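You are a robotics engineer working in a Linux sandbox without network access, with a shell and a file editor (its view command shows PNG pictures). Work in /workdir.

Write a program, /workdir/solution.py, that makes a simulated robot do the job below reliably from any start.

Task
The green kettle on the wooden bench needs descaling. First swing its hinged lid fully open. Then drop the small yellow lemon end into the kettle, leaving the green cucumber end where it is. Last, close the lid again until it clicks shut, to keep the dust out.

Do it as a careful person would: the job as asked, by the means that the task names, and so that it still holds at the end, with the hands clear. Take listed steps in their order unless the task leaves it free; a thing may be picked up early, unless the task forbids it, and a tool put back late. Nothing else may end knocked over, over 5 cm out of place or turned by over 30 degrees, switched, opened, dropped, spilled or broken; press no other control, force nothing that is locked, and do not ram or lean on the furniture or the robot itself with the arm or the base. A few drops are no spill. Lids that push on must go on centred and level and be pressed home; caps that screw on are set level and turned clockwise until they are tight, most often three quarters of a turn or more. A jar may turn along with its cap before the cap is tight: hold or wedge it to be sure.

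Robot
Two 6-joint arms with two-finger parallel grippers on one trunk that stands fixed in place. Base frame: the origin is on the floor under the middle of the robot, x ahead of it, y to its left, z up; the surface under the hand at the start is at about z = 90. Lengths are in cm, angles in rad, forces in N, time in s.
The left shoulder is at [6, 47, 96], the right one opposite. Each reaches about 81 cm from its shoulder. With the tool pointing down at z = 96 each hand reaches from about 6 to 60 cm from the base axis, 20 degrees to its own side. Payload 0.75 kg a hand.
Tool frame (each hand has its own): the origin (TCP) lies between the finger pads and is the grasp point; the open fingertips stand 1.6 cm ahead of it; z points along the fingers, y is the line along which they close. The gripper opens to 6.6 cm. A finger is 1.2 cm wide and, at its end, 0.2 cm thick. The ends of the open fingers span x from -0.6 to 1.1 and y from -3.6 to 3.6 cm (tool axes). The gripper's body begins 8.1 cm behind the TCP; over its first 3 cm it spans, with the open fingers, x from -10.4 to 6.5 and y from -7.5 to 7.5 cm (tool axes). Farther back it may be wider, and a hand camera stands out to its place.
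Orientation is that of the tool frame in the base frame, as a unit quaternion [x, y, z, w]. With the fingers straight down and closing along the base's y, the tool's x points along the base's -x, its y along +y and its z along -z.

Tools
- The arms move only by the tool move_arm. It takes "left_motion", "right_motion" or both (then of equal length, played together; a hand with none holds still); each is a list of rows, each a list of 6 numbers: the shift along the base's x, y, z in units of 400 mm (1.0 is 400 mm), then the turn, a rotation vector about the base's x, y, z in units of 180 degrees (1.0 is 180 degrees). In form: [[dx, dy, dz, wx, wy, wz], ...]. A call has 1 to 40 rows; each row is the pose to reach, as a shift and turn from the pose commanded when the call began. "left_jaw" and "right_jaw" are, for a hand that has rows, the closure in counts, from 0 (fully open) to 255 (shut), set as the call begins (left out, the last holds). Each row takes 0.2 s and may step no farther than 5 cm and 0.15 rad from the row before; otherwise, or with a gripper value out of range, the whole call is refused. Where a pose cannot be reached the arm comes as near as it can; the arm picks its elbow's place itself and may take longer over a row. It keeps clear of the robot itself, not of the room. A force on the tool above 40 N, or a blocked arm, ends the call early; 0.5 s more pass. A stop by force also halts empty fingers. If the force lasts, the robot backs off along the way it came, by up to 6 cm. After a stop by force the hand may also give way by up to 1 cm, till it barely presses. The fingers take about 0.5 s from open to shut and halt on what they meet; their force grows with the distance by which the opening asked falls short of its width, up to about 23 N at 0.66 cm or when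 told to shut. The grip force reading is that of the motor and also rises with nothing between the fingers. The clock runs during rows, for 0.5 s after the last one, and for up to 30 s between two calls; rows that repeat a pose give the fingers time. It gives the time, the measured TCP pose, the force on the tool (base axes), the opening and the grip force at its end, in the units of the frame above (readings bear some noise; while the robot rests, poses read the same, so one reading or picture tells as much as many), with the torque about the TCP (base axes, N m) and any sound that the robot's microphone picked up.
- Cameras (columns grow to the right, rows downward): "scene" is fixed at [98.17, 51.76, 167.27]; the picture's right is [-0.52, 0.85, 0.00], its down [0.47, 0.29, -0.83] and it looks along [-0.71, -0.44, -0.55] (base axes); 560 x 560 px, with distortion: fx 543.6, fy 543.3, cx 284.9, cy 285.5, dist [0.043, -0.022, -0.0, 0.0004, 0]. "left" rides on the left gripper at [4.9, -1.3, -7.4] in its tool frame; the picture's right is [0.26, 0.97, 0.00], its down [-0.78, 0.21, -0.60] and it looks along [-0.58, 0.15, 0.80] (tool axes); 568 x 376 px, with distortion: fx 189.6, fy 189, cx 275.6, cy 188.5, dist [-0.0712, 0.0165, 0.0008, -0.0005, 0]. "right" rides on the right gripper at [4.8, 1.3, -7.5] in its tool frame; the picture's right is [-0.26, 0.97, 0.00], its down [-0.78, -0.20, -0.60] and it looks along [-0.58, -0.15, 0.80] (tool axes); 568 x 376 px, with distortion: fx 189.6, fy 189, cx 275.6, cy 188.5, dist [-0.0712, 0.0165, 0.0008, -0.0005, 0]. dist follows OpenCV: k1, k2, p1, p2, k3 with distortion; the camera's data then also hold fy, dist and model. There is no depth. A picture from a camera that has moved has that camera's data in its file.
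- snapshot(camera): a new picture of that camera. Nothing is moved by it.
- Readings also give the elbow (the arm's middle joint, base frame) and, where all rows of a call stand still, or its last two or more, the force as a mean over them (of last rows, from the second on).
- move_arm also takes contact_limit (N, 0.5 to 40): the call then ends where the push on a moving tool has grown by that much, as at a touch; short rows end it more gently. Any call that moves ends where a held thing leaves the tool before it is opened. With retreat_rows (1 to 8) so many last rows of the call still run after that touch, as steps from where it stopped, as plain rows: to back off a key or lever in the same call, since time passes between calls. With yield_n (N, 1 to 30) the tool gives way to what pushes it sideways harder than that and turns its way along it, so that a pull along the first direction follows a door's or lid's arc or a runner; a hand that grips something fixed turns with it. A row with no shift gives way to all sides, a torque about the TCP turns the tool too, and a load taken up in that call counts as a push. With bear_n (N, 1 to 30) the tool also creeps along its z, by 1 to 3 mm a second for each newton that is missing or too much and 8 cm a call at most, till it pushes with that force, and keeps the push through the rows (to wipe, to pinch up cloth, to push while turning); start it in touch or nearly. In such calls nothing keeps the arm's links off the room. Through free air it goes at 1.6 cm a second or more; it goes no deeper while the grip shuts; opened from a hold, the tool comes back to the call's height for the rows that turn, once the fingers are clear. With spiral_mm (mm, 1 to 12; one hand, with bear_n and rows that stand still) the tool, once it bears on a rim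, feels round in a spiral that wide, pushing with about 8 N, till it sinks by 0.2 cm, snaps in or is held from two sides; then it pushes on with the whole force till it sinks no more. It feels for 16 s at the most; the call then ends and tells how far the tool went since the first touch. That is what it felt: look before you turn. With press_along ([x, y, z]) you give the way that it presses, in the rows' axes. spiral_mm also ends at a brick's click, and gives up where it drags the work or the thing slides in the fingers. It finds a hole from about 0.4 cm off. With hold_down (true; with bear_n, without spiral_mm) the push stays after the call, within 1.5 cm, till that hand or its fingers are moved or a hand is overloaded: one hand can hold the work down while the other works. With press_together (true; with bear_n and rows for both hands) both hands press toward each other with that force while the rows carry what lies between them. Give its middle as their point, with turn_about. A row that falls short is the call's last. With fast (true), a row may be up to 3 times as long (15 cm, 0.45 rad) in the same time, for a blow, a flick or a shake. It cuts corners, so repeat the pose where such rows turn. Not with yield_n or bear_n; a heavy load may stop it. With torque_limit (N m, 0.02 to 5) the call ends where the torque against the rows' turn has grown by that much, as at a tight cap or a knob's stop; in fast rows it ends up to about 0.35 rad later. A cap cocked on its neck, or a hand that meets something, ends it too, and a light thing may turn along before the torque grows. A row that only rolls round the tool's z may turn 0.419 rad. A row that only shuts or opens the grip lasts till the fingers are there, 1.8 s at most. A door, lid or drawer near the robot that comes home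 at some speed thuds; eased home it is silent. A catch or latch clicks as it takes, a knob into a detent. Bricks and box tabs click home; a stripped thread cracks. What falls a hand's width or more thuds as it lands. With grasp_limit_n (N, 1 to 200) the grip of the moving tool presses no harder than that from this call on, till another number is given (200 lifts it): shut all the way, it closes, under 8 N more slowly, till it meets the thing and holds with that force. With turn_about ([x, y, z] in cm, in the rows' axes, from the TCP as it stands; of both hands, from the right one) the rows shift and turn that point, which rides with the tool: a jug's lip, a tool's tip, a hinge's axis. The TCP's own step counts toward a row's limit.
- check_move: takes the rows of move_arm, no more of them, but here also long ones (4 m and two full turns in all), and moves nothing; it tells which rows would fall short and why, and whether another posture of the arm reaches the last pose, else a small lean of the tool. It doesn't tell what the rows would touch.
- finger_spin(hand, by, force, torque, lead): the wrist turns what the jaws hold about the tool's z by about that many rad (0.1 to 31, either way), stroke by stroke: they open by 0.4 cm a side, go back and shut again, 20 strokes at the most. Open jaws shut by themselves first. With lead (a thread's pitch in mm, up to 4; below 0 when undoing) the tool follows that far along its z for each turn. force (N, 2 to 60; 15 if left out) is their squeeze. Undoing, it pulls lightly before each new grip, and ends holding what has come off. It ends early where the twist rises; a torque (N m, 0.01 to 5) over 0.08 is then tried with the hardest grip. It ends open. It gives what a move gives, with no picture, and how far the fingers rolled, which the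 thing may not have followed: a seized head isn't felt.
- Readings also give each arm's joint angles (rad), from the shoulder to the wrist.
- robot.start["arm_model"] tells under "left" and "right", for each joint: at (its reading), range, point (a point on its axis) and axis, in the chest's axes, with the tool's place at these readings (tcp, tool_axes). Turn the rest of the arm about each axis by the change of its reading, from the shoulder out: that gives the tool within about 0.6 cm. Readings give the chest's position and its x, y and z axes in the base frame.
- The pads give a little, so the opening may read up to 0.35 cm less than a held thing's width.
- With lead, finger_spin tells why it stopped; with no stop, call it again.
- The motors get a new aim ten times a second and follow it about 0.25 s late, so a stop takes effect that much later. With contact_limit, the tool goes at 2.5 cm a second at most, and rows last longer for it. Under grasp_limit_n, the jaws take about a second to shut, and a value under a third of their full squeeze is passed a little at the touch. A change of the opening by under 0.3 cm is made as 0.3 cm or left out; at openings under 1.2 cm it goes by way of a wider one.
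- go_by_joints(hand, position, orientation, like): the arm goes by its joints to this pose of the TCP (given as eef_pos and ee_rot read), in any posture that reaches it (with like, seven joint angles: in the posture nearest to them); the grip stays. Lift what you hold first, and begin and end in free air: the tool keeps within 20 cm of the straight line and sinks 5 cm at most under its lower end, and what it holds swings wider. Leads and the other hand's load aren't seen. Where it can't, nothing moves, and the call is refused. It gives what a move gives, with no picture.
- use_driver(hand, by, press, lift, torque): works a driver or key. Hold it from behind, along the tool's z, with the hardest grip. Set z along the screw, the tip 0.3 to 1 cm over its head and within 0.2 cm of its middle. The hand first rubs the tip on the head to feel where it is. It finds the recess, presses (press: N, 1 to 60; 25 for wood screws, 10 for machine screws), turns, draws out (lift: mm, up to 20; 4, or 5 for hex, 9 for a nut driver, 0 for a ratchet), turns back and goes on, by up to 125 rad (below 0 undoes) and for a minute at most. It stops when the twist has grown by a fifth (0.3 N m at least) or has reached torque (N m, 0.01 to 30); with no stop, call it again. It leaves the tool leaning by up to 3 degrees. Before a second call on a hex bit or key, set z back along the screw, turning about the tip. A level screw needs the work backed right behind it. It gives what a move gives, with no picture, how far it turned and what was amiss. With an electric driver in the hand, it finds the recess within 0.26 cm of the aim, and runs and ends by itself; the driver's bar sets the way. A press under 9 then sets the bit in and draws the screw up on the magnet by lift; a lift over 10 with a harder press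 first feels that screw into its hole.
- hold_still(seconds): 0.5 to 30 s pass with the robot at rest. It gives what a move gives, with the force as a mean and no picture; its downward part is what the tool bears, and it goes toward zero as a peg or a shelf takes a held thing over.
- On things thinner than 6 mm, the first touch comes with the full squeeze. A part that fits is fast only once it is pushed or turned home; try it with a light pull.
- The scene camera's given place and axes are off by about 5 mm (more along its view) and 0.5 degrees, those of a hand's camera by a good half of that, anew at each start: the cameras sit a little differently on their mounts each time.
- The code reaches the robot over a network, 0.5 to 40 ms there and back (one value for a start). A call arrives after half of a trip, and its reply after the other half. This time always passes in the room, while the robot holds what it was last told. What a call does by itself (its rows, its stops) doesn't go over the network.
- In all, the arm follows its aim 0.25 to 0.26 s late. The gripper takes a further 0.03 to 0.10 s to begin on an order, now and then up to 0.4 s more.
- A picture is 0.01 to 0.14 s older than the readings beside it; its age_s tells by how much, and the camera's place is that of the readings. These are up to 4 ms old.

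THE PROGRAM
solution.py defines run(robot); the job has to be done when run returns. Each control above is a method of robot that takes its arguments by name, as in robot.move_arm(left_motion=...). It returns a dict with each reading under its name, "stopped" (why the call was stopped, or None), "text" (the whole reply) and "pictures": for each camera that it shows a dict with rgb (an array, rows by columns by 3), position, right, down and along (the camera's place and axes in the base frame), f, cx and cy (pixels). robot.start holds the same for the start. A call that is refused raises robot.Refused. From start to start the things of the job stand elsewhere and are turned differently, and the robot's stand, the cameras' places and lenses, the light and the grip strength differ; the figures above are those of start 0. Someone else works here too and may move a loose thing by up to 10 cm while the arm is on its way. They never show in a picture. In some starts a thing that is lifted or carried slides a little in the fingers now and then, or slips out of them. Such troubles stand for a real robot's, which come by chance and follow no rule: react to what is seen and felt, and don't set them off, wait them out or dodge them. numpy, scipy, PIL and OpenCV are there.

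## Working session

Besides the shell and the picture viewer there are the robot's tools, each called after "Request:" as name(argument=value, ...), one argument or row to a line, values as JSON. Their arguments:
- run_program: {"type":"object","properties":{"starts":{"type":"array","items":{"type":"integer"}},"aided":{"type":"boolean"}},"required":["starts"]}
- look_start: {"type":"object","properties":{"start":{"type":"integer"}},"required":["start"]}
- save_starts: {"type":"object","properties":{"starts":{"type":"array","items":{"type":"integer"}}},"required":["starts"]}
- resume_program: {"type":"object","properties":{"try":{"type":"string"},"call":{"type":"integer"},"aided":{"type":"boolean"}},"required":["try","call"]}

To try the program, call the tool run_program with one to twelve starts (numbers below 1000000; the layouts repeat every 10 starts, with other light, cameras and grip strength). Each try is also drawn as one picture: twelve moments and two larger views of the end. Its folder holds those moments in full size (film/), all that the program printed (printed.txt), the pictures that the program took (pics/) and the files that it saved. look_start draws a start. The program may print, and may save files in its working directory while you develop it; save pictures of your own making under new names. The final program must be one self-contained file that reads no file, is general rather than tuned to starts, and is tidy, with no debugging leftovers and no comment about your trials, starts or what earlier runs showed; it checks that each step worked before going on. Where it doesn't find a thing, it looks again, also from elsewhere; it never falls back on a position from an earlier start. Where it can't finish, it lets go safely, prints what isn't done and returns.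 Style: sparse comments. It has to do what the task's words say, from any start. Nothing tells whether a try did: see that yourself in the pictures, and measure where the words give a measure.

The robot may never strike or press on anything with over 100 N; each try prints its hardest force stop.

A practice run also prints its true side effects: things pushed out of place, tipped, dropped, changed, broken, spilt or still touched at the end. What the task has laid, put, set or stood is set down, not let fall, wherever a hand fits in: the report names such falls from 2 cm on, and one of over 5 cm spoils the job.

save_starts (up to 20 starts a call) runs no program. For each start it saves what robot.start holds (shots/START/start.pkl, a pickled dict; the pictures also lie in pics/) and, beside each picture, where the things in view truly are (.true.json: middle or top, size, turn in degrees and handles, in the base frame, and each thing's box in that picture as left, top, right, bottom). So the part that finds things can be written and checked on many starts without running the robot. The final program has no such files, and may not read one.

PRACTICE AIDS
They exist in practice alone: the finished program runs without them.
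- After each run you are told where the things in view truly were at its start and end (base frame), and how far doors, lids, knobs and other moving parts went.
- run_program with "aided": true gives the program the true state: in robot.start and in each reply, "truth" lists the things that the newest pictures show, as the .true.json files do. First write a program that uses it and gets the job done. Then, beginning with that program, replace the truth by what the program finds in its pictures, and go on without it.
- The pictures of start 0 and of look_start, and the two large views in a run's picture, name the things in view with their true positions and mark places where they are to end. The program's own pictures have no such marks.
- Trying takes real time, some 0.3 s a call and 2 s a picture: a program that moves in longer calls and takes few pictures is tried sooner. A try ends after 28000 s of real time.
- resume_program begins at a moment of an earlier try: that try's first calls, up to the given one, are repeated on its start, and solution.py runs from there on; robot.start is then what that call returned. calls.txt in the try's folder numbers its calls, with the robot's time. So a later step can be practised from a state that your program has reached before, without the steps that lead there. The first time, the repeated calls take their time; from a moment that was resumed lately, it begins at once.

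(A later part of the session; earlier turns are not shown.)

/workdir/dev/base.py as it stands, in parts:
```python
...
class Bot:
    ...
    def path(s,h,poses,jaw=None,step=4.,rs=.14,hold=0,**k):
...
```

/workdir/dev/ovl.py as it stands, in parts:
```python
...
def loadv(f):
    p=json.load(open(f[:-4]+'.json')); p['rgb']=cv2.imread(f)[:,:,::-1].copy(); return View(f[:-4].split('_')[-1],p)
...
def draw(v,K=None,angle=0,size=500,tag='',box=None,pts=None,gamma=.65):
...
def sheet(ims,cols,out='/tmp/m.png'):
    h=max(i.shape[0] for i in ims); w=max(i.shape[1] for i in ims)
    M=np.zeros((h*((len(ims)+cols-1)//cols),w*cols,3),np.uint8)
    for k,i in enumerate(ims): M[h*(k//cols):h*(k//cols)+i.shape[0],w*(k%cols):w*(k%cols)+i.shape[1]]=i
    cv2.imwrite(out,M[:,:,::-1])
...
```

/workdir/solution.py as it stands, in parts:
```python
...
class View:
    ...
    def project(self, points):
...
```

Request:
run_program(
  starts=[311470,622581,933692,244703,555814,866925,177036,488147,799258,100369,411476,722586],
)

```text
start 311470: the program ran to its end; ended at 164 s after 92 calls; force stops 0; side effects: none; picture: runs/039_start311470/film.png
truly, at the start (base frame, cm): kettle lid middle [46.6, -1.0, 109.9], turned to -0.0 degrees (shut 0.0, open 82.0); lemon end middle [46.9, 11.2, 90.9], turned -73.0 degrees; kettle middle [49.4, -1.0, 99.8], turned 0.0 degrees; coffee bean tin middle [39.0, 61.0, 95.0], turned -90.0 degrees; cucumber end middle [40.0, 35.2, 90.9], turned 90.0 degrees; kitchen scale tare button middle [56.4, 53.5, 91.9], slid to -0.0 (shut 0.0, open 0.2); pasta drying rack middle [37.0, -79.0, 105.0], turned 0.0 degrees; washed lettuce leaf middle [59.0, -44.8, 92.7], turned 1.0 degrees; washed lettuce leaf middle [59.0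, -52.6, 92.7], turned 7.0 degrees; beech board middle [59.0, -45.0, 90.7], turned -90.0 degrees; washed lettuce leaf middle [59.0, -37.0, 92.7], turned -5.0 degrees; pasta dough piece middle [54.5, -25.5, 90.8], turned -95.0 degrees; orange half middle [63.0, 38.0, 93.0], turned 90.0 degrees; orange half middle [63.0, 30.0, 93.0], turned 90.0 degrees; kitchen scale middle [65.0, 59.0, 90.9], turned -90.0 degrees
truly, at the end (base frame, cm): kettle lid middle [46.6, -1.0, 109.9], turned to -0.0 degrees (shut 0.0, open 82.0); lemon end middle [44.6, -0.5, 92.3], turned -54.0 degrees; kettle middle [49.4, -1.1, 99.8], turned 0.0 degrees; kettle switch middle [51.8, -10.7, 92.2], turned to 0.0 degrees (shut 0.0, open 14.0); pasta dough piece middle [54.5, -15.0, 90.8], turned -86.0 degrees; pasta dough piece middle [54.5, -25.5, 90.8], turned -95.0 degrees; cucumber end middle [40.0, 35.2, 90.9], turned 90.0 degrees; juice glass middle [59.0, 19.5, 94.8], turned -90.0 degrees; washed lettuce leaf middle [59.0, -37.0, 92.7], turned -5.0 degrees; ground beef ball middle [67.2, -17.0, 92.8], turned -97.0 degrees; ground beef ball middle [69.6, -21.6, 92.9], turned -103.0 degrees; lid middle [73.0, 19.5, 110.3], turned -90.0 degrees; washed lettuce leaf middle [59.0, -44.8, 92.7], turned 1.0 degrees; orange half middle [63.0, 30.0, 93.0], turned 90.0 degrees; small plate middle [70.0, -18.0, 90.9], turned -90.0 degrees; ground beef ball middle [72.6, -17.3, 92.5], turned -78.0 degrees
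truly, parts that move: kettle lid turns from 0 (shut) to 82 (open) degrees: -0 at the start, -0 to 82 on the way, -0 at the end; kitchen scale tare button slides from 0 (shut) to 2 (open) mm: -0 at the start, -0 to -0 on the way, -0 at the end; kettle switch turns from 0 (shut) to 14 (open) degrees: -0 at the start, -0 to -0 on the way, 0 at the end; patty press handle turns from 0 (shut) to 104 (open) degrees: -0 at the start, -0 to -0 on the way, -0 at the end

start 622581: the program ran to its end; ended at 170 s after 94 calls; force stops 0; side effects: none; picture: runs/039_start622581/film.png
truly, at the start (base frame, cm): kettle lid middle [46.6, -1.0, 109.9], turned to -0.0 degrees (shut 0.0, open 82.0); lemon end middle [41.4, 31.5, 90.9], turned 61.0 degrees; kettle middle [49.4, -1.0, 99.8], turned 0.0 degrees; coffee bean tin middle [39.0, 61.0, 95.0], turned -90.0 degrees; cucumber end middle [46.5, 32.0, 90.9], turned 90.0 degrees; kitchen scale tare button middle [56.4, 53.5, 91.9], slid to -0.0 (shut 0.0, open 0.2); pasta drying rack middle [37.0, -79.0, 105.0], turned 0.0 degrees; washed lettuce leaf middle [59.0, -44.8, 92.7], turned 1.0 degrees; washed lettuce leaf middle [59.0, -52.6, 92.7], turned 7.0 degrees; beech board middle [59.0, -45.0, 90.7], turned -90.0 degrees; washed lettuce leaf middle [59.0, -37.0, 92.7], turned -5.0 degrees; pasta dough piece middle [54.5, -25.5, 90.8], turned -95.0 degrees; orange half middle [63.0, 38.0, 93.0], turned 90.0 degrees; orange half middle [63.0, 30.0, 93.0], turned 90.0 degrees; kitchen scale middle [65.0, 59.0, 90.9], turned -90.0 degrees
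truly, at the end (base frame, cm): kettle lid middle [46.6, -0.9, 109.9], turned to -0.0 degrees (shut 0.0, open 82.0); lemon end middle [45.7, -1.0, 92.3], turned 32.0 degrees; kettle middle [49.4, -0.9, 99.8], turned 1.0 degrees; kettle switch middle [51.9, -10.5, 92.2], turned to 0.0 degrees (shut 0.0, open 14.0); pasta dough piece middle [54.5, -25.5, 90.8], turned -95.0 degrees; pasta dough piece middle [54.5, -15.0, 90.8], turned -86.0 degrees; cucumber end middle [46.5, 32.0, 90.9], turned 90.0 degrees; juice glass middle [59.0, 19.5, 94.8], turned -90.0 degrees; washed lettuce leaf middle [59.0, -37.0, 92.7], turned -5.0 degrees; ground beef ball middle [67.2, -17.0, 92.8], turned -97.0 degrees; ground beef ball middle [69.6, -21.6, 92.9], turned -103.0 degrees; lid middle [73.0, 19.5, 110.3], turned -90.0 degrees; washed lettuce leaf middle [59.0, -44.8, 92.7], turned 1.0 degrees; orange half middle [63.0, 30.0, 93.0], turned 90.0 degrees; small plate middle [70.0, -18.0, 90.9], turned -90.0 degrees; beech board middle [59.0, -45.0, 90.7], turned -90.0 degrees
truly, parts that move: kettle lid turns from 0 (shut) to 82 (open) degrees: -0 at the start, -0 to 82 on the way, -0 at the end; kitchen scale tare button slides from 0 (shut) to 2 (open) mm: -0 at the start, -0 to -0 on the way, -0 at the end; coffee mill wheel turns from 0 (shut) to 360 (open) degrees: -0 at the start, -0 to -0 on the way, -0 at the end; citrus press ram slides from 0 (shut) to 94 (open) mm: 0 at the start, 0 to 0 on the way, 0 at the end; patty press handle turns from 0 (shut) to 104 (open) degrees: -0 at the start, -0 to -0 on the way, -0 at the end; kettle switch turns from 0 (shut) to 14 (open) degrees: -0 at the start, -0 to -0 on the way, 0 at the end

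start 933692: the program ran to its end; ended at 177 s after 102 calls; force stops 0; side effects: none; picture: runs/039_start933692/film.png
truly, at the start (base frame, cm): kettle lid middle [46.6, 4.0, 109.9], turned to -0.0 degrees (shut 0.0, open 82.0); lemon end middle [34.4, 18.2, 90.9], turned -87.0 degrees; kettle middle [49.4, 4.0, 99.8], turned 0.0 degrees; coffee bean tin middle [39.0, 66.0, 95.0], turned -90.0 degrees; cucumber end middle [40.0, 30.0, 90.9], turned 90.0 degrees; pasta drying rack middle [37.0, -74.0, 105.0], turned 0.0 degrees; washed lettuce leaf middle [59.0, -47.6, 92.7], turned 7.0 degrees; kitchen scale tare button middle [56.4, 58.5, 91.9], slid to -0.0 (shut 0.0, open 0.2); washed lettuce leaf middle [59.0, -39.8, 92.7], turned 1.0 degrees; beech board middle [59.0, -40.0, 90.7], turned -90.0 degrees; washed lettuce leaf middle [59.0, -32.0, 92.7], turned -5.0 degrees; orange half middle [63.0, 43.0, 93.0], turned 90.0 degrees; orange half middle [63.0, 35.0, 93.0], turned 90.0 degrees; juice glass middle [59.0, 24.5, 94.8], turned -90.0 degrees; pasta dough piece middle [54.5, -20.5, 90.8], turned -95.0 degrees
truly, at the end (base frame, cm): kettle lid middle [46.4, 4.3, 109.9], turned to -0.0 degrees (shut 0.0, open 82.0); kettle middle [49.2, 4.4, 99.8], turned 3.0 degrees; cucumber end middle [40.0, 30.0, 90.9], turned 90.0 degrees; kettle switch middle [52.0, -5.2, 92.2], turned to 0.0 degrees (shut 0.0, open 14.0); juice glass middle [59.0, 24.5, 94.8], turned -90.0 degrees; pasta dough piece middle [54.5, -10.0, 90.8], turned -86.0 degrees; pasta dough piece middle [54.5, -20.5, 90.8], turned -95.0 degrees; lid middle [73.0, 24.5, 110.3], turned -90.0 degrees; ground beef ball middle [67.2, -12.0, 92.8], turned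 -97.0 degrees; washed lettuce leaf middle [59.0, -32.0, 92.7], turned -5.0 degrees; soda bottle middle [73.0, 24.5, 100.4], turned -90.0 degrees; ground beef ball middle [69.6, -16.6, 92.9], turned -103.0 degrees; orange half middle [63.0, 43.0, 93.0], turned 90.0 degrees; small plate middle [70.0, -13.0, 90.9], turned -90.0 degrees; ground beef ball middle [72.6, -12.3, 92.5], turned -78.0 degrees; patty press handle middle [76.9, 10.0, 103.7], turned to -0.0 degrees (shut 0.0, open 104.0)
truly, parts that move: kettle lid turns from 0 (shut) to 82 (open) degrees: -0 at the start, -0 to 82 on the way, -0 at the end; kitchen scale tare button slides from 0 (shut) to 2 (open) mm: -0 at the start, -0 to -0 on the way, -0 at the end; patty press handle turns from 0 (shut) to 104 (open) degrees: -0 at the start, -0 to -0 on the way, -0 at the end; kettle switch turns from 0 (shut) to 14 (open) degrees: -0 at the start, -0 to -0 on the way, 0 at the end; coffee mill wheel turns from 0 (shut) to 360 (open) degrees: -0 at the start, -0 to -0 on the way, -0 at the end

start 244703: the program ran to its end; ended at 171 s after 100 calls; force stops 1, the hardest at 40 N; side effects: none; picture: runs/039_start244703/film.png
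truly, at the start (base frame, cm): kettle lid middle [46.6, -1.0, 109.9], turned to -0.0 degrees (shut 0.0, open 82.0); lemon end middle [30.6, 9.9, 90.9], turned 4.0 degrees; kettle middle [49.4, -1.0, 99.8], turned 0.0 degrees; coffee bean tin middle [39.0, 61.0, 95.0], turned -90.0 degrees; cucumber end middle [40.0, 25.5, 90.9], turned 90.0 degrees; kitchen scale tare button middle [56.4, 53.5, 91.9], slid to -0.0 (shut 0.0, open 0.2); pasta drying rack middle [37.0, -79.0, 105.0], turned 0.0 degrees; washed lettuce leaf middle [59.0, -44.8, 92.7], turned 1.0 degrees; washed lettuce leaf middle [59.0, -52.6, 92.7], turned 7.0 degrees; beech board middle [59.0, -45.0, 90.7], turned -90.0 degrees; washed lettuce leaf middle [59.0, -37.0, 92.7], turned -5.0 degrees; pasta dough piece middle [54.5, -25.5, 90.8], turned -95.0 degrees; orange half middle [63.0, 38.0, 93.0], turned 90.0 degrees; orange half middle [63.0, 30.0, 93.0], turned 90.0 degrees; kitchen scale middle [65.0, 59.0, 90.9], turned -90.0 degrees
truly, at the end (base frame, cm): kettle lid middle [46.6, -1.0, 109.9], turned to -0.0 degrees (shut 0.0, open 82.0); lemon end middle [45.2, -0.6, 92.3], turned 10.0 degrees; kettle middle [49.3, -1.1, 99.8], turned -1.0 degrees; cucumber end middle [40.0, 25.5, 90.9], turned 90.0 degrees; kettle switch middle [51.6, -10.8, 92.2], turned to 0.0 degrees (shut 0.0, open 14.0); pasta dough piece middle [54.5, -15.0, 90.8], turned -86.0 degrees; pasta dough piece middle [54.5, -25.5, 90.8], turned -95.0 degrees; juice glass middle [59.0, 19.5, 94.8], turned -90.0 degrees; washed lettuce leaf middle [59.0, -37.0, 92.7], turned -5.0 degrees; ground beef ball middle [67.2, -17.0, 92.8], turned -97.0 degrees; ground beef ball middle [69.6, -21.6, 92.9], turned -103.0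 degrees; lid middle [73.0, 19.5, 110.3], turned -90.0 degrees; orange half middle [63.0, 30.0, 93.0], turned 90.0 degrees; small plate middle [70.0, -18.0, 90.9], turned -90.0 degrees; washed lettuce leaf middle [59.0, -44.8, 92.7], turned 1.0 degrees; ground beef ball middle [72.6, -17.3, 92.5], turned -78.0 degrees
truly, parts that move: kettle lid turns from 0 (shut) to 82 (open) degrees: -0 at the start, -0 to 82 on the way, -0 at the end; kitchen scale tare button slides from 0 (shut) to 2 (open) mm: -0 at the start, -0 to -0 on the way, -0 at the end; kettle switch turns from 0 (shut) to 14 (open) degrees: -0 at the start, -0 to -0 on the way, 0 at the end; patty press handle turns from 0 (shut) to 104 (open) degrees: -0 at the start, -0 to -0 on the way, -0 at the end

start 555814: the program ran to its end; ended at 177 s after 101 calls; force stops 0; side effects: none; picture: runs/039_start555814/film.png
truly, at the start (base frame, cm): kettle lid middle [46.6, -11.0, 109.9], turned to -0.0 degrees (shut 0.0, open 82.0); lemon end middle [33.9, 17.8, 90.9], turned 15.0 degrees; kettle middle [49.4, -11.0, 99.8], turned 0.0 degrees; coffee bean tin middle [39.0, 51.0, 95.0], turned -90.0 degrees; cucumber end middle [40.0, 30.8, 90.9], turned 90.0 degrees; kitchen scale tare button middle [56.4, 43.5, 91.9], slid to -0.0 (shut 0.0, open 0.2); pasta dough piece middle [54.5, -35.5, 90.8], turned -95.0 degrees; washed lettuce leaf middle [59.0, -47.0, 92.7], turned -5.0 degrees; washed lettuce leaf middle [59.0, -54.8, 92.7], turned 1.0 degrees; beech board middle [59.0, -55.0, 90.7], turned -90.0 degrees; washed lettuce leaf middle [59.0, -62.6, 92.7], turned 7.0 degrees; pasta dough piece middle [54.5, -25.0, 90.8], turned -86.0 degrees; kettle switch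 middle [51.8, -20.7, 92.2], turned to -0.0 degrees (shut 0.0, open 14.0); kitchen scale middle [65.0, 49.0, 90.9], turned -90.0 degrees; orange half middle [63.0, 28.0, 93.0], turned 90.0 degrees
truly, at the end (base frame, cm): kettle lid middle [46.6, -11.0, 109.9], turned to -0.0 degrees (shut 0.0, open 82.0); kettle middle [49.4, -11.1, 99.8], turned 0.0 degrees; kettle switch middle [51.7, -20.8, 92.2], turned to 0.0 degrees (shut 0.0, open 14.0); juice glass middle [59.0, 9.5, 94.8], turned -90.0 degrees; lid middle [73.0, 9.5, 110.3], turned -90.0 degrees; pasta dough piece middle [54.5, -35.5, 90.8], turned -95.0 degrees; pasta dough piece middle [54.5, -25.0, 90.8], turned -86.0 degrees; washed lettuce leaf middle [59.0, -47.0, 92.7], turned -5.0 degrees; orange half middle [63.0, 20.0, 93.0], turned 90.0 degrees; soda bottle middle [73.0, 9.5, 100.4], turned -90.0 degrees; ground beef ball middle [67.2, -27.0, 92.8], turned -97.0 degrees; cucumber end middle [40.0, 30.8, 90.9], turned 90.0 degrees; patty press handle middle [76.9, -5.0, 103.7], turned to -0.0 degrees (shut 0.0, open 104.0); ground beef ball middle [69.6, -31.6, 92.9], turned -103.0 degrees; patty press middle [67.0, -5.0, 91.8], turned -90.0 degrees; orange half middle [63.0, 28.0, 93.0], turned 90.0 degrees
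truly, parts that move: kettle lid turns from 0 (shut) to 82 (open) degrees: -0 at the start, -0 to 82 on the way, -0 at the end; kitchen scale tare button slides from 0 (shut) to 2 (open) mm: -0 at the start, -0 to -0 on the way, -0 at the end; kettle switch turns from 0 (shut) to 14 (open) degrees: -0 at the start, -0 to -0 on the way, 0 at the end; patty press handle turns from 0 (shut) to 104 (open) degrees: -0 at the start, -0 to -0 on the way, -0 at the end

start 866925: the program ran to its end; ended at 177 s after 99 calls; force stops 1, the hardest at 40 N; side effects: none; picture: runs/039_start866925/film.png
truly, at the start (base frame, cm): kettle lid middle [46.6, 4.0, 109.9], turned to -0.0 degrees (shut 0.0, open 82.0); lemon end middle [35.9, 28.2, 90.9], turned 5.0 degrees; kettle middle [49.4, 4.0, 99.8], turned 0.0 degrees; cucumber end middle [40.0, 50.8, 90.9], turned 90.0 degrees; coffee bean tin middle [39.0, 66.0, 95.0], turned -90.0 degrees; pasta drying rack middle [37.0, -74.0, 105.0], turned 0.0 degrees; washed lettuce leaf middle [59.0, -47.6, 92.7], turned 7.0 degrees; kitchen scale tare button middle [56.4, 58.5, 91.9], slid to -0.0 (shut 0.0, open 0.2); washed lettuce leaf middle [59.0, -39.8, 92.7], turned 1.0 degrees; beech board middle [59.0, -40.0, 90.7], turned -90.0 degrees; washed lettuce leaf middle [59.0, -32.0, 92.7], turned -5.0 degrees; orange half middle [63.0, 43.0, 93.0], turned 90.0 degrees; orange half middle [63.0, 35.0, 93.0], turned 90.0 degrees; juice glass middle [59.0, 24.5, 94.8], turned -90.0 degrees; pasta dough piece middle [54.5, -20.5, 90.8], turned -95.0 degrees
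truly, at the end (base frame, cm): kettle lid middle [46.6, 4.0, 109.9], turned to -0.0 degrees (shut 0.0, open 82.0); kettle middle [49.4, 4.0, 99.8], turned 1.0 degrees; kettle switch middle [51.9, -5.6, 92.2], turned to 0.0 degrees (shut 0.0, open 14.0); juice glass middle [59.0, 24.5, 94.8], turned -90.0 degrees; pasta dough piece middle [54.5, -10.0, 90.8], turned -86.0 degrees; lid middle [73.0, 24.5, 110.3], turned -90.0 degrees; pasta dough piece middle [54.5, -20.5, 90.8], turned -95.0 degrees; orange half middle [63.0, 35.0, 93.0], turned 90.0 degrees; ground beef ball middle [67.2, -12.0, 92.8], turned -97.0 degrees; washed lettuce leaf middle [59.0, -32.0, 92.7], turned -5.0 degrees; soda bottle middle [73.0, 24.5, 100.4], turned -90.0 degrees; ground beef ball middle [69.6, -16.6, 92.9], turned -103.0 degrees; cucumber end middle [40.0, 50.8, 90.9], turned 90.0 degrees; orange half middle [63.0, 43.0, 93.0], turned 90.0 degrees; patty press handle middle [76.9, 10.0, 103.7], turned to -0.0 degrees (shut 0.0, open 104.0); small plate middle [70.0, -13.0, 90.9], turned -90.0 degrees
truly, parts that move: kettle lid turns from 0 (shut) to 82 (open) degrees: -0 at the start, -0 to 82 on the way, -0 at the end; kitchen scale tare button slides from 0 (shut) to 2 (open) mm: -0 at the start, -0 to -0 on the way, -0 at the end; citrus press ram slides from 0 (shut) to 94 (open) mm: 0 at the start, 0 to 0 on the way, 0 at the end; coffee mill wheel turns from 0 (shut) to 360 (open) degrees: -0 at the start, -0 to -0 on the way, -0 at the end; patty press handle turns from 0 (shut) to 104 (open) degrees: -0 at the start, -0 to -0 on the way, -0 at the end; kettle switch turns from 0 (shut) to 14 (open) degrees: -0 at the start, -0 to -0 on the way, 0 at the end; soda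 maker head turns from 0 (shut) to 100 (open) degrees: 99.9 at the start, 99.9 to 99.9 on the way, 99.9 at the end

start 177036: the program ran to its end; ended at 163 s after 93 calls; force stops 1, the hardest at 40 N; side effects: none; picture: runs/039_start177036/film.png
truly, at the start (base frame, cm): kettle lid middle [46.6, -1.0, 109.9], turned to -0.0 degrees (shut 0.0, open 82.0); lemon end middle [29.3, 16.5, 90.9], turned 112.0 degrees; kettle middle [49.4, -1.0, 99.8], turned 0.0 degrees; coffee bean tin middle [39.0, 61.0, 95.0], turned -90.0 degrees; cucumber end middle [34.3, 32.0, 90.9], turned 90.0 degrees; kitchen scale tare button middle [56.4, 53.5, 91.9], slid to -0.0 (shut 0.0, open 0.2); pasta drying rack middle [37.0, -79.0, 105.0], turned 0.0 degrees; washed lettuce leaf middle [59.0, -44.8, 92.7], turned 1.0 degrees; washed lettuce leaf middle [59.0, -52.6, 92.7], turned 7.0 degrees; beech board middle [59.0, -45.0, 90.7], turned -90.0 degrees; washed lettuce leaf middle [59.0, -37.0, 92.7], turned -5.0 degrees; pasta dough piece middle [54.5, -25.5, 90.8], turned -95.0 degrees; orange half middle [63.0, 38.0, 93.0], turned 90.0 degrees; orange half middle [63.0, 30.0, 93.0], turned 90.0 degrees; kitchen scale middle [65.0, 59.0, 90.9], turned -90.0 degrees
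truly, at the end (base frame, cm): kettle lid middle [46.6, -1.0, 109.9], turned to -0.0 degrees (shut 0.0, open 82.0); lemon end middle [45.9, -2.1, 92.3], turned 110.0 degrees; kettle middle [49.4, -1.1, 99.8], turned -1.0 degrees; kettle switch middle [51.7, -10.8, 92.2], turned to 0.0 degrees (shut 0.0, open 14.0); cucumber end middle [34.3, 32.0, 90.9], turned 90.0 degrees; pasta dough piece middle [54.5, -15.0, 90.8], turned -86.0 degrees; pasta dough piece middle [54.5, -25.5, 90.8], turned -95.0 degrees; juice glass middle [59.0, 19.5, 94.8], turned -90.0 degrees; washed lettuce leaf middle [59.0, -37.0, 92.7], turned -5.0 degrees; ground beef ball middle [67.2, -17.0, 92.8], turned -97.0 degrees; ground beef ball middle [69.6, -21.6, 92.9], turned -103.0 degrees; lid middle [73.0, 19.5, 110.3], turned -90.0 degrees; washed lettuce leaf middle [59.0, -44.8, 92.7], turned 1.0 degrees; orange half middle [63.0, 30.0, 93.0], turned 90.0 degrees; small plate middle [70.0, -18.0, 90.9], turned -90.0 degrees; ground beef ball middle [72.6, -17.3, 92.5], turned -78.0 degrees
truly, parts that move: kettle lid turns from 0 (shut) to 82 (open) degrees: -0 at the start, -0 to 82 on the way, -0 at the end; kitchen scale tare button slides from 0 (shut) to 2 (open) mm: -0 at the start, -0 to -0 on the way, -0 at the end; kettle switch turns from 0 (shut) to 14 (open) degrees: -0 at the start, -0 to -0 on the way, 0 at the end; patty press handle turns from 0 (shut) to 104 (open) degrees: -0 at the start, -0 to -0 on the way, -0 at the end

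start 488147: the program ran to its end; ended at 165 s after 96 calls; force stops 1, the hardest at 40 N; side effects: none; picture: runs/039_start488147/film.png
truly, at the start (base frame, cm): kettle lid middle [46.6, -1.0, 109.9], turned to -0.0 degrees (shut 0.0, open 82.0); lemon end middle [40.2, 16.5, 90.9], turned -96.0 degrees; kettle middle [49.4, -1.0, 99.8], turned 0.0 degrees; coffee bean tin middle [39.0, 61.0, 95.0], turned -90.0 degrees; cucumber end middle [40.0, 25.4, 90.9], turned 90.0 degrees; kitchen scale tare button middle [56.4, 53.5, 91.9], slid to -0.0 (shut 0.0, open 0.2); pasta drying rack middle [37.0, -79.0, 105.0], turned 0.0 degrees; washed lettuce leaf middle [59.0, -44.8, 92.7], turned 1.0 degrees; washed lettuce leaf middle [59.0, -52.6, 92.7], turned 7.0 degrees; beech board middle [59.0, -45.0, 90.7], turned -90.0 degrees; washed lettuce leaf middle [59.0, -37.0, 92.7], turned -5.0 degrees; orange half middle [63.0, 38.0, 93.0], turned 90.0 degrees; pasta dough piece middle [54.5, -25.5, 90.8], turned -95.0 degrees; orange half middle [63.0, 30.0, 93.0], turned 90.0 degrees; kitchen scale middle [65.0, 59.0, 90.9], turned -90.0 degrees
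truly, at the end (base frame, cm): kettle lid middle [46.6, -1.0, 109.9], turned to -0.0 degrees (shut 0.0, open 82.0); lemon end middle [45.6, -2.3, 92.3], turned -114.0 degrees; kettle middle [49.4, -1.0, 99.8], turned 0.0 degrees; cucumber end middle [40.0, 25.4, 90.9], turned 90.0 degrees; kettle switch middle [51.8, -10.7, 92.2], turned to 0.0 degrees (shut 0.0, open 14.0); pasta dough piece middle [54.5, -15.0, 90.8], turned -86.0 degrees; pasta dough piece middle [54.5, -25.5, 90.8], turned -95.0 degrees; juice glass middle [59.0, 19.5, 94.8], turned -90.0 degrees; washed lettuce leaf middle [59.0, -37.0, 92.7], turned -5.0 degrees; ground beef ball middle [67.2, -17.0, 92.8], turned -97.0 degrees; ground beef ball middle [69.6, -21.6, 92.9], turned -103.0 degrees; lid middle [73.0, 19.5, 110.3], turned -90.0 degrees; small plate middle [70.0, -18.0, 90.9], turned -90.0 degrees; washed lettuce leaf middle [59.0, -44.8, 92.7], turned 1.0 degrees; orange half middle [63.0, 30.0, 93.0], turned 90.0 degrees; ground beef ball middle [72.6, -17.3, 92.5], turned -78.0 degrees
truly, parts that move: kettle lid turns from 0 (shut) to 82 (open) degrees: -0 at the start, -0 to 82 on the way, -0 at the end; kitchen scale tare button slides from 0 (shut) to 2 (open) mm: -0 at the start, -0 to -0 on the way, -0 at the end; kettle switch turns from 0 (shut) to 14 (open) degrees: -0 at the start, -0 to -0 on the way, 0 at the end; patty press handle turns from 0 (shut) to 104 (open) degrees: -0 at the start, -0 to -0 on the way, -0 at the end

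start 799258: the program ran to its end; ended at 172 s after 100 calls; force stops 2, the hardest at 40 N; side effects: none; picture: runs/039_start799258/film.png
truly, at the start (base frame, cm): kettle lid middle [46.6, 4.0, 109.9], turned to -0.0 degrees (shut 0.0, open 82.0); lemon end middle [38.6, 15.3, 90.9], turned -13.0 degrees; kettle middle [49.4, 4.0, 99.8], turned 0.0 degrees; cucumber end middle [31.1, 37.0, 90.9], turned 90.0 degrees; coffee bean tin middle [39.0, 66.0, 95.0], turned -90.0 degrees; pasta drying rack middle [37.0, -74.0, 105.0], turned 0.0 degrees; washed lettuce leaf middle [59.0, -47.6, 92.7], turned 7.0 degrees; kitchen scale tare button middle [56.4, 58.5, 91.9], slid to -0.0 (shut 0.0, open 0.2); washed lettuce leaf middle [59.0, -39.8, 92.7], turned 1.0 degrees; beech board middle [59.0, -40.0, 90.7], turned -90.0 degrees; washed lettuce leaf middle [59.0, -32.0, 92.7], turned -5.0 degrees; orange half middle [63.0, 43.0, 93.0], turned 90.0 degrees; orange half middle [63.0, 35.0, 93.0], turned 90.0 degrees; juice glass middle [59.0, 24.5, 94.8], turned -90.0 degrees; pasta dough piece middle [54.5, -20.5, 90.8], turned -95.0 degrees
truly, at the end (base frame, cm): kettle lid middle [46.7, 3.9, 109.9], turned to -0.0 degrees (shut 0.0, open 82.0); kettle middle [49.5, 3.9, 99.8], turned 1.0 degrees; kettle switch middle [52.0, -5.7, 92.2], turned to 0.0 degrees (shut 0.0, open 14.0); juice glass middle [59.0, 24.5, 94.8], turned -90.0 degrees; pasta dough piece middle [54.5, -10.0, 90.8], turned -86.0 degrees; cucumber end middle [31.1, 37.0, 90.9], turned 90.0 degrees; pasta dough piece middle [54.5, -20.5, 90.8], turned -95.0 degrees; lid middle [73.0, 24.5, 110.3], turned -90.0 degrees; orange half middle [63.0, 35.0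, 93.0], turned 90.0 degrees; ground beef ball middle [67.2, -12.0, 92.8], turned -97.0 degrees; washed lettuce leaf middle [59.0, -32.0, 92.7], turned -5.0 degrees; soda bottle middle [73.0, 24.5, 100.4], turned -90.0 degrees; ground beef ball middle [69.6, -16.6, 92.9], turned -103.0 degrees; orange half middle [63.0, 43.0, 93.0], turned 90.0 degrees; small plate middle [70.0, -13.0, 90.9], turned -90.0 degrees; ground beef ball middle [72.6, -12.3, 92.5], turned -78.0 degrees
truly, parts that move: kettle lid turns from 0 (shut) to 82 (open) degrees: -0 at the start, -0 to 82 on the way, -0 at the end; kitchen scale tare button slides from 0 (shut) to 2 (open) mm: -0 at the start, -0 to -0 on the way, -0 at the end; citrus press ram slides from 0 (shut) to 94 (open) mm: 0 at the start, 0 to 0 on the way, 0 at the end; coffee mill wheel turns from 0 (shut) to 360 (open) degrees: -0 at the start, -0 to -0 on the way, -0 at the end; patty press handle turns from 0 (shut) to 104 (open) degrees: -0 at the start, -0 to -0 on the way, -0 at the end; kettle switch turns from 0 (shut) to 14 (open) degrees: -0 at the start, -0 to -0 on the way, 0 at the end

start 100369: the program ran to its end; ended at 179 s after 102 calls; force stops 1, the hardest at 40 N; side effects: none; picture: runs/039_start100369/film.png
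truly, at the start (base frame, cm): kettle lid middle [46.6, -1.0, 109.9], turned to -0.0 degrees (shut 0.0, open 82.0); lemon end middle [32.9, 23.5, 90.9], turned -166.0 degrees; kettle middle [49.4, -1.0, 99.8], turned 0.0 degrees; coffee bean tin middle [39.0, 61.0, 95.0], turned -90.0 degrees; cucumber end middle [40.0, 28.4, 90.9], turned 90.0 degrees; kitchen scale tare button middle [56.4, 53.5, 91.9], slid to -0.0 (shut 0.0, open 0.2); pasta drying rack middle [37.0, -79.0, 105.0], turned 0.0 degrees; washed lettuce leaf middle [59.0, -44.8, 92.7], turned 1.0 degrees; washed lettuce leaf middle [59.0, -52.6, 92.7], turned 7.0 degrees; beech board middle [59.0, -45.0, 90.7], turned -90.0 degrees; washed lettuce leaf middle [59.0, -37.0, 92.7], turned -5.0 degrees; pasta dough piece middle [54.5, -25.5, 90.8], turned -95.0 degrees; orange half middle [63.0, 38.0, 93.0], turned 90.0 degrees; orange half middle [63.0, 30.0, 93.0], turned 90.0 degrees; kitchen scale middle [65.0, 59.0, 90.9], turned -90.0 degrees
truly, at the end (base frame, cm): kettle lid middle [46.6, -1.0, 109.9], turned to -0.0 degrees (shut 0.0, open 82.0); kettle middle [49.4, -1.0, 99.8], turned 0.0 degrees; kettle switch middle [51.8, -10.7, 92.2], turned to 0.0 degrees (shut 0.0, open 14.0); juice glass middle [59.0, 19.5, 94.8], turned -90.0 degrees; cucumber end middle [40.0, 28.4, 90.9], turned 90.0 degrees; lid middle [73.0, 19.5, 110.3], turned -90.0 degrees; pasta dough piece middle [54.5, -25.5, 90.8], turned -95.0 degrees; pasta dough piece middle [54.5, -15.0, 90.8], turned -86.0 degrees; washed lettuce leaf middle [59.0, -37.0, 92.7], turned -5.0 degrees; orange half middle [63.0, 30.0, 93.0], turned 90.0 degrees; soda bottle middle [73.0, 19.5, 100.4], turned -90.0 degrees; ground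 beef ball middle [67.2, -17.0, 92.8], turned -97.0 degrees; ground beef ball middle [69.6, -21.6, 92.9], turned -103.0 degrees; patty press handle middle [76.9, 5.0, 103.7], turned to -0.0 degrees (shut 0.0, open 104.0); patty press middle [67.0, 5.0, 91.8], turned -90.0 degrees; washed lettuce leaf middle [59.0, -44.8, 92.7], turned 1.0 degrees
truly, parts that move: kettle lid turns from 0 (shut) to 82 (open) degrees: -0 at the start, -0 to 82 on the way, -0 at the end; kitchen scale tare button slides from 0 (shut) to 2 (open) mm: -0 at the start, -0 to -0 on the way, -0 at the end; kettle switch turns from 0 (shut) to 14 (open) degrees: -0 at the start, -0 to -0 on the way, 0 at the end; patty press handle turns from 0 (shut) to 104 (open) degrees: -0 at the start, -0 to -0 on the way, -0 at the end

start 411476: the program ran to its end; ended at 168 s after 99 calls; force stops 2, the hardest at 40 N; side effects: none; picture: runs/039_start411476/film.png
truly, at the start (base frame, cm): kettle lid middle [46.6, -1.0, 109.9], turned to -0.0 degrees (shut 0.0, open 82.0); lemon end middle [29.3, 16.5, 90.9], turned 112.0 degrees; kettle middle [49.4, -1.0, 99.8], turned 0.0 degrees; coffee bean tin middle [39.0, 61.0, 95.0], turned -90.0 degrees; cucumber end middle [34.3, 32.0, 90.9], turned 90.0 degrees; kitchen scale tare button middle [56.4, 53.5, 91.9], slid to -0.0 (shut 0.0, open 0.2); pasta drying rack middle [37.0, -79.0, 105.0], turned 0.0 degrees; washed lettuce leaf middle [59.0, -44.8, 92.7], turned 1.0 degrees; washed lettuce leaf middle [59.0, -52.6, 92.7], turned 7.0 degrees; beech board middle [59.0, -45.0, 90.7], turned -90.0 degrees; washed lettuce leaf middle [59.0, -37.0, 92.7], turned -5.0 degrees; orange half middle [63.0, 38.0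, 93.0], turned 90.0 degrees; orange half middle [63.0, 30.0, 93.0], turned 90.0 degrees; kitchen scale middle [65.0, 59.0, 90.9], turned -90.0 degrees
truly, at the end (base frame, cm): kettle lid middle [46.7, -1.0, 109.9], turned to -0.0 degrees (shut 0.0, open 82.0); lemon end middle [47.0, -2.7, 92.3], turned 115.0 degrees; kettle middle [49.5, -1.1, 99.8], turned -1.0 degrees; kettle switch middle [51.8, -10.7, 92.2], turned to 0.0 degrees (shut 0.0, open 14.0); cucumber end middle [34.3, 32.0, 90.9], turned 90.0 degrees; pasta dough piece middle [54.5, -15.0, 90.8], turned -86.0 degrees; pasta dough piece middle [54.5, -25.5, 90.8], turned -95.0 degrees; juice glass middle [59.0, 19.5, 94.8], turned -90.0 degrees; washed lettuce leaf middle [59.0, -37.0, 92.7], turned -5.0 degrees; ground beef ball middle [67.2, -17.0, 92.8], turned -97.0 degrees; ground beef ball middle [69.6, -21.6, 92.9], turned -103.0 degrees; lid middle [73.0, 19.5, 110.3], turned -90.0 degrees; small plate middle [70.0, -18.0, 90.9], turned -90.0 degrees; washed lettuce leaf middle [59.0, -44.8, 92.7], turned 1.0 degrees; orange half middle [63.0, 30.0, 93.0], turned 90.0 degrees; beech board middle [59.0, -45.0, 90.7], turned -90.0 degrees
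truly, parts that move: kettle lid turns from 0 (shut) to 82 (open) degrees: -0 at the start, -0 to 82 on the way, -0 at the end; kitchen scale tare button slides from 0 (shut) to 2 (open) mm: -0 at the start, -0 to -0 on the way, -0 at the end; kettle switch turns from 0 (shut) to 14 (open) degrees: -0 at the start, -0 to -0 on the way, 0 at the end; patty press handle turns from 0 (shut) to 104 (open) degrees: -0 at the start, -0 to -0 on the way, -0 at the end; soda maker head turns from 0 (shut) to 100 (open) degrees: 99.9 at the start, 99.9 to 99.9 on the way, 99.9 at the end

start 722586: the program ran to its end; ended at 175 s after 100 calls; force stops 0; side effects: none; picture: runs/039_start722586/film.png
truly, at the start (base frame, cm): kettle lid middle [46.6, -1.0, 109.9], turned to -0.0 degrees (shut 0.0, open 82.0); lemon end middle [29.3, 16.5, 90.9], turned 112.0 degrees; kettle middle [49.4, -1.0, 99.8], turned 0.0 degrees; coffee bean tin middle [39.0, 61.0, 95.0], turned -90.0 degrees; cucumber end middle [34.3, 32.0, 90.9], turned 90.0 degrees; kitchen scale tare button middle [56.4, 53.5, 91.9], slid to -0.0 (shut 0.0, open 0.2); pasta drying rack middle [37.0, -79.0, 105.0], turned 0.0 degrees; washed lettuce leaf middle [59.0, -44.8, 92.7], turned 1.0 degrees; washed lettuce leaf middle [59.0, -52.6, 92.7], turned 7.0 degrees; beech board middle [59.0, -45.0, 90.7], turned -90.0 degrees; washed lettuce leaf middle [59.0, -37.0, 92.7], turned -5.0 degrees; pasta dough piece middle [54.5, -25.5, 90.8], turned -95.0 degrees; orange half middle [63.0, 38.0, 93.0], turned 90.0 degrees; orange half middle [63.0, 30.0, 93.0], turned 90.0 degrees; kitchen scale middle [65.0, 59.0, 90.9], turned -90.0 degrees
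truly, at the end (base frame, cm): kettle lid middle [46.6, -0.9, 109.9], turned to -0.0 degrees (shut 0.0, open 82.0); kettle middle [49.4, -0.9, 99.8], turned 1.0 degrees; kettle switch middle [51.9, -10.5, 92.2], turned to 0.0 degrees (shut 0.0, open 14.0); juice glass middle [59.0, 19.5, 94.8], turned -90.0 degrees; cucumber end middle [34.3, 32.0, 90.9], turned 90.0 degrees; pasta dough piece middle [54.5, -15.0, 90.8], turned -86.0 degrees; pasta dough piece middle [54.5, -25.5, 90.8], turned -95.0 degrees; lid middle [73.0, 19.5, 110.3], turned -90.0 degrees; orange half middle [63.0, 30.0, 93.0], turned 90.0 degrees; ground beef ball middle [67.2, -17.0, 92.8], turned -97.0 degrees; washed lettuce leaf middle [59.0, -37.0, 92.7], turned -5.0 degrees; soda bottle middle [73.0, 19.5, 100.4], turned -90.0 degrees; ground beef ball middle [69.6, -21.6, 92.9], turned -103.0 degrees; orange half middle [63.0, 38.0, 93.0], turned 90.0 degrees; small plate middle [70.0, -18.0, 90.9], turned -90.0 degrees; ground beef ball middle [72.6, -17.3, 92.5], turned -78.0 degrees
truly, parts that move: kettle lid turns from 0 (shut) to 82 (open) degrees: -0 at the start, -0 to 82 on the way, -0 at the end; kitchen scale tare button slides from 0 (shut) to 2 (open) mm: -0 at the start, -0 to -0 on the way, -0 at the end; coffee mill wheel turns from 0 (shut) to 360 (open) degrees: -0 at the start, -0 to -0 on the way, -0 at the end; citrus press ram slides from 0 (shut) to 94 (open) mm: 0 at the start, 0 to 0 on the way, 0 at the end; patty press handle turns from 0 (shut) to 104 (open) degrees: -0 at the start, -0 to -0 on the way, -0 at the end; kettle switch turns from 0 (shut) to 14 (open) degrees: -0 at the start, -0 to -0 on the way, 0 at the end
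```

```bash
cd /workdir; cmp solution.py final_v2.py && echo same; cmp solution.py runs/039_start722586/solution.py && echo same as run; wc -c runs/039*/printed.txt; cat > dev/inside.py <<'E'
import sys; sys.path.insert(0,'/workdir/dev')
from ovl import *
KY={'933692':4,'866925':4,'799258':4,'555814':-11}
ims=[]
for run in sys.argv[1:]:
    s=run.split('start')[1]; c=np.array([46.6,KY.get(s,-1),92.3])
    V=[(f,loadv(f)) for f in sorted(glob.glob(run+'/pics/*.png'))[3:] if 'scene' not in f]
    near=[(f,v) for f,v in V if v.eye[2]>124 and np.linalg.norm((v.eye-c)[:2])<12]
    print(s,[(os.path.basename(f),v.eye.round(0).tolist()) for f,v in near])
    f,v=near[-1]; u=v.project(c+[-1,0,8])
    ims.append(draw(v,box=(*u,48),size=480,tag=f'{s} {os.path.basename(f)}',gamma=.45))
sheet(ims,3)
E
python3 dev/inside.py runs/039_start{933692,555814,866925,799258,100369,722586}
```

```text
same
same as run
0 runs/039_start100369/printed.txt
0 runs/039_start177036/printed.txt
0 runs/039_start244703/printed.txt
0 runs/039_start311470/printed.txt
0 runs/039_start411476/printed.txt
0 runs/039_start488147/printed.txt
0 runs/039_start555814/printed.txt
0 runs/039_start622581/printed.txt
0 runs/039_start722586/printed.txt
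0 runs/039_start799258/printed.txt
0 runs/039_start866925/printed.txt
0 runs/039_start933692/printed.txt
0 total
933692 [('092_left.png', [45.0, 5.0, 128.0]), ('111_left.png', [43.0, 15.0, 124.0])]
555814 [('085_right.png', [45.0, -11.0, 127.0])]
866925 [('092_left.png', [44.0, 5.0, 128.0]), ('111_left.png', [43.0, 15.0, 125.0])]
799258 [('092_left.png', [44.0, 3.0, 124.0])]
100369 [('015_left.png', [44.0, 10.0, 124.0]), ('087_right.png', [43.0, -1.0, 126.0])]
722586 [('015_right.png', [44.0, -12.0, 124.0]), ('092_left.png', [46.0, 0.0, 127.0])]
```

View /tmp/m.png

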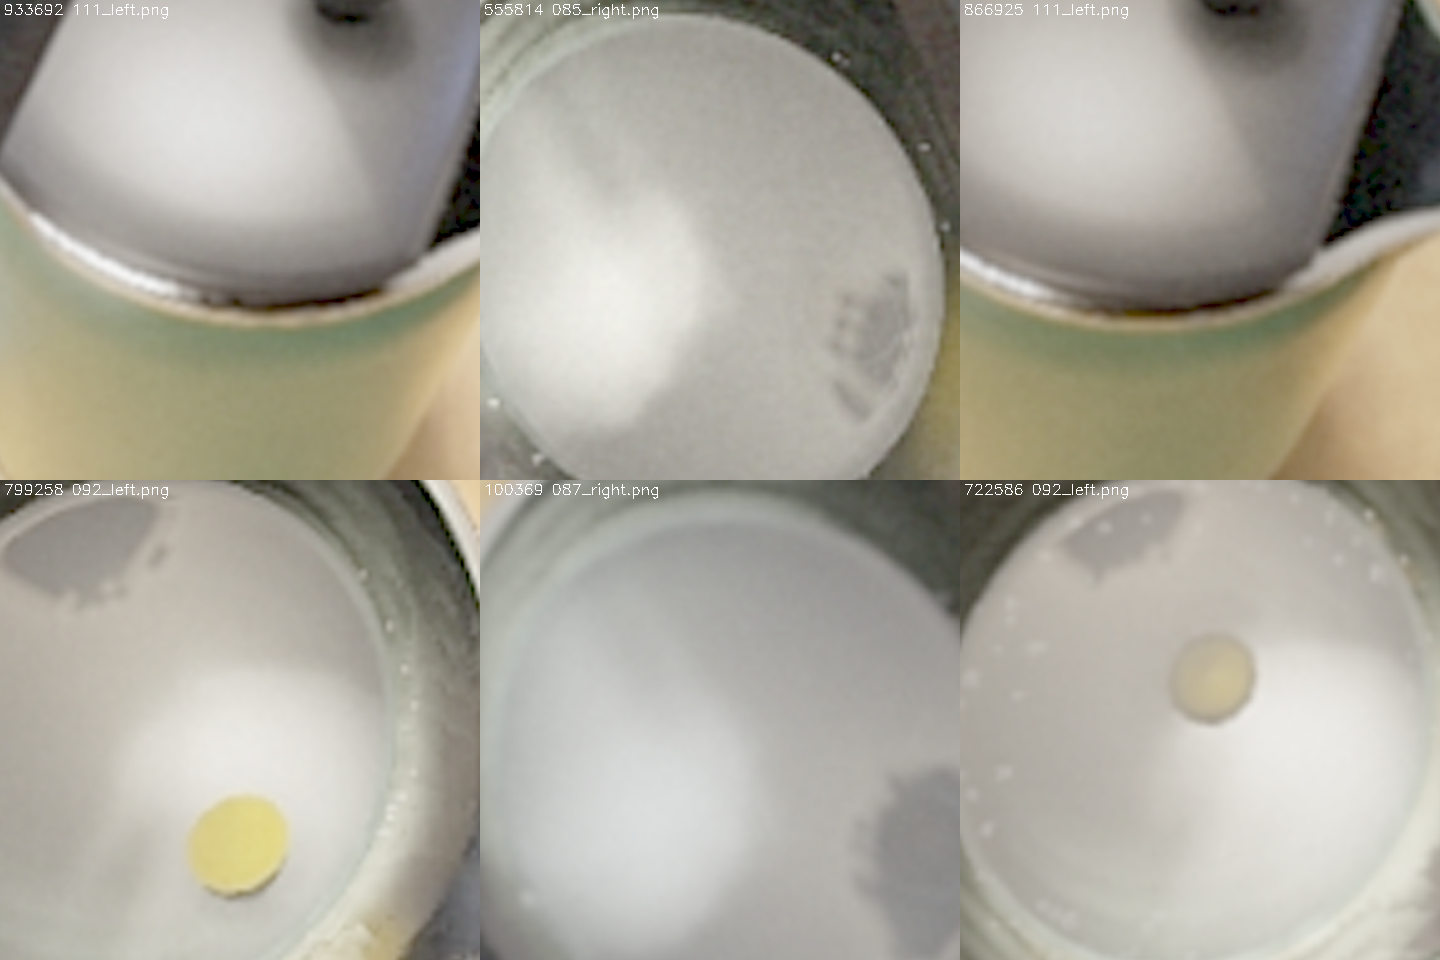

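```bash
cd /workdir; cat > dev/inside2.py <<'E'
import sys; sys.path.insert(0,'/workdir/dev')
from ovl import *
ims=[];ims2=[]
for s,f,y in (('933692','092_left',4),('866925','092_left',4),('555814','085_right',-11),('100369','087_right',-1)):
    v=loadv(f'runs/039_start{s}/pics/{f}.png'); u=v.project(np.array([45.6,y,100.3]))
    im=draw(v,box=(*u,70),size=420,tag=f'{s} {f}',gamma=.8); ims.append(im)
    b=cv2.GaussianBlur(im.astype(np.float32),(0,0),2.5); yel=(b[...,0]+b[...,1])/2-b[...,2]; yel-=np.median(yel[140:280,140:280])
    ims2.append(np.repeat(np.clip(128+10*yel,0,255).astype(np.uint8)[...,None],3,2))
sheet(ims+ims2,4)
E
python3 dev/inside2.py; for s in 555814 100369; do ls runs/039_start$s/pics | grep png | tr '\n' ' '; echo; done
```

```text
000_left.png 000_right.png 000_scene.png 001_scene.png 006_right.png 010_left.png 011_left.png 014_left.png 020_right.png 022_right.png 052_right.png 053_scene.png 054_right.png 059_left.png 062_left.png 064_left.png 066_left.png 072_left.png 075_right.png 082_right.png 085_right.png 087_scene.png 091_left.png 092_right.png 094_right.png 095_right.png 098_right.png 108_right.png 109_right.png 111_right.png 123_right.png 
000_left.png 000_right.png 000_scene.png 001_scene.png 007_right.png 011_left.png 012_left.png 015_left.png 021_right.png 023_right.png 052_right.png 053_scene.png 054_right.png 059_left.png 062_left.png 064_left.png 066_left.png 073_left.png 075_right.png 084_right.png 087_right.png 090_scene.png 094_left.png 095_right.png 097_right.png 098_right.png 101_right.png 111_right.png 112_right.png 114_right.png 124_right.png 
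```

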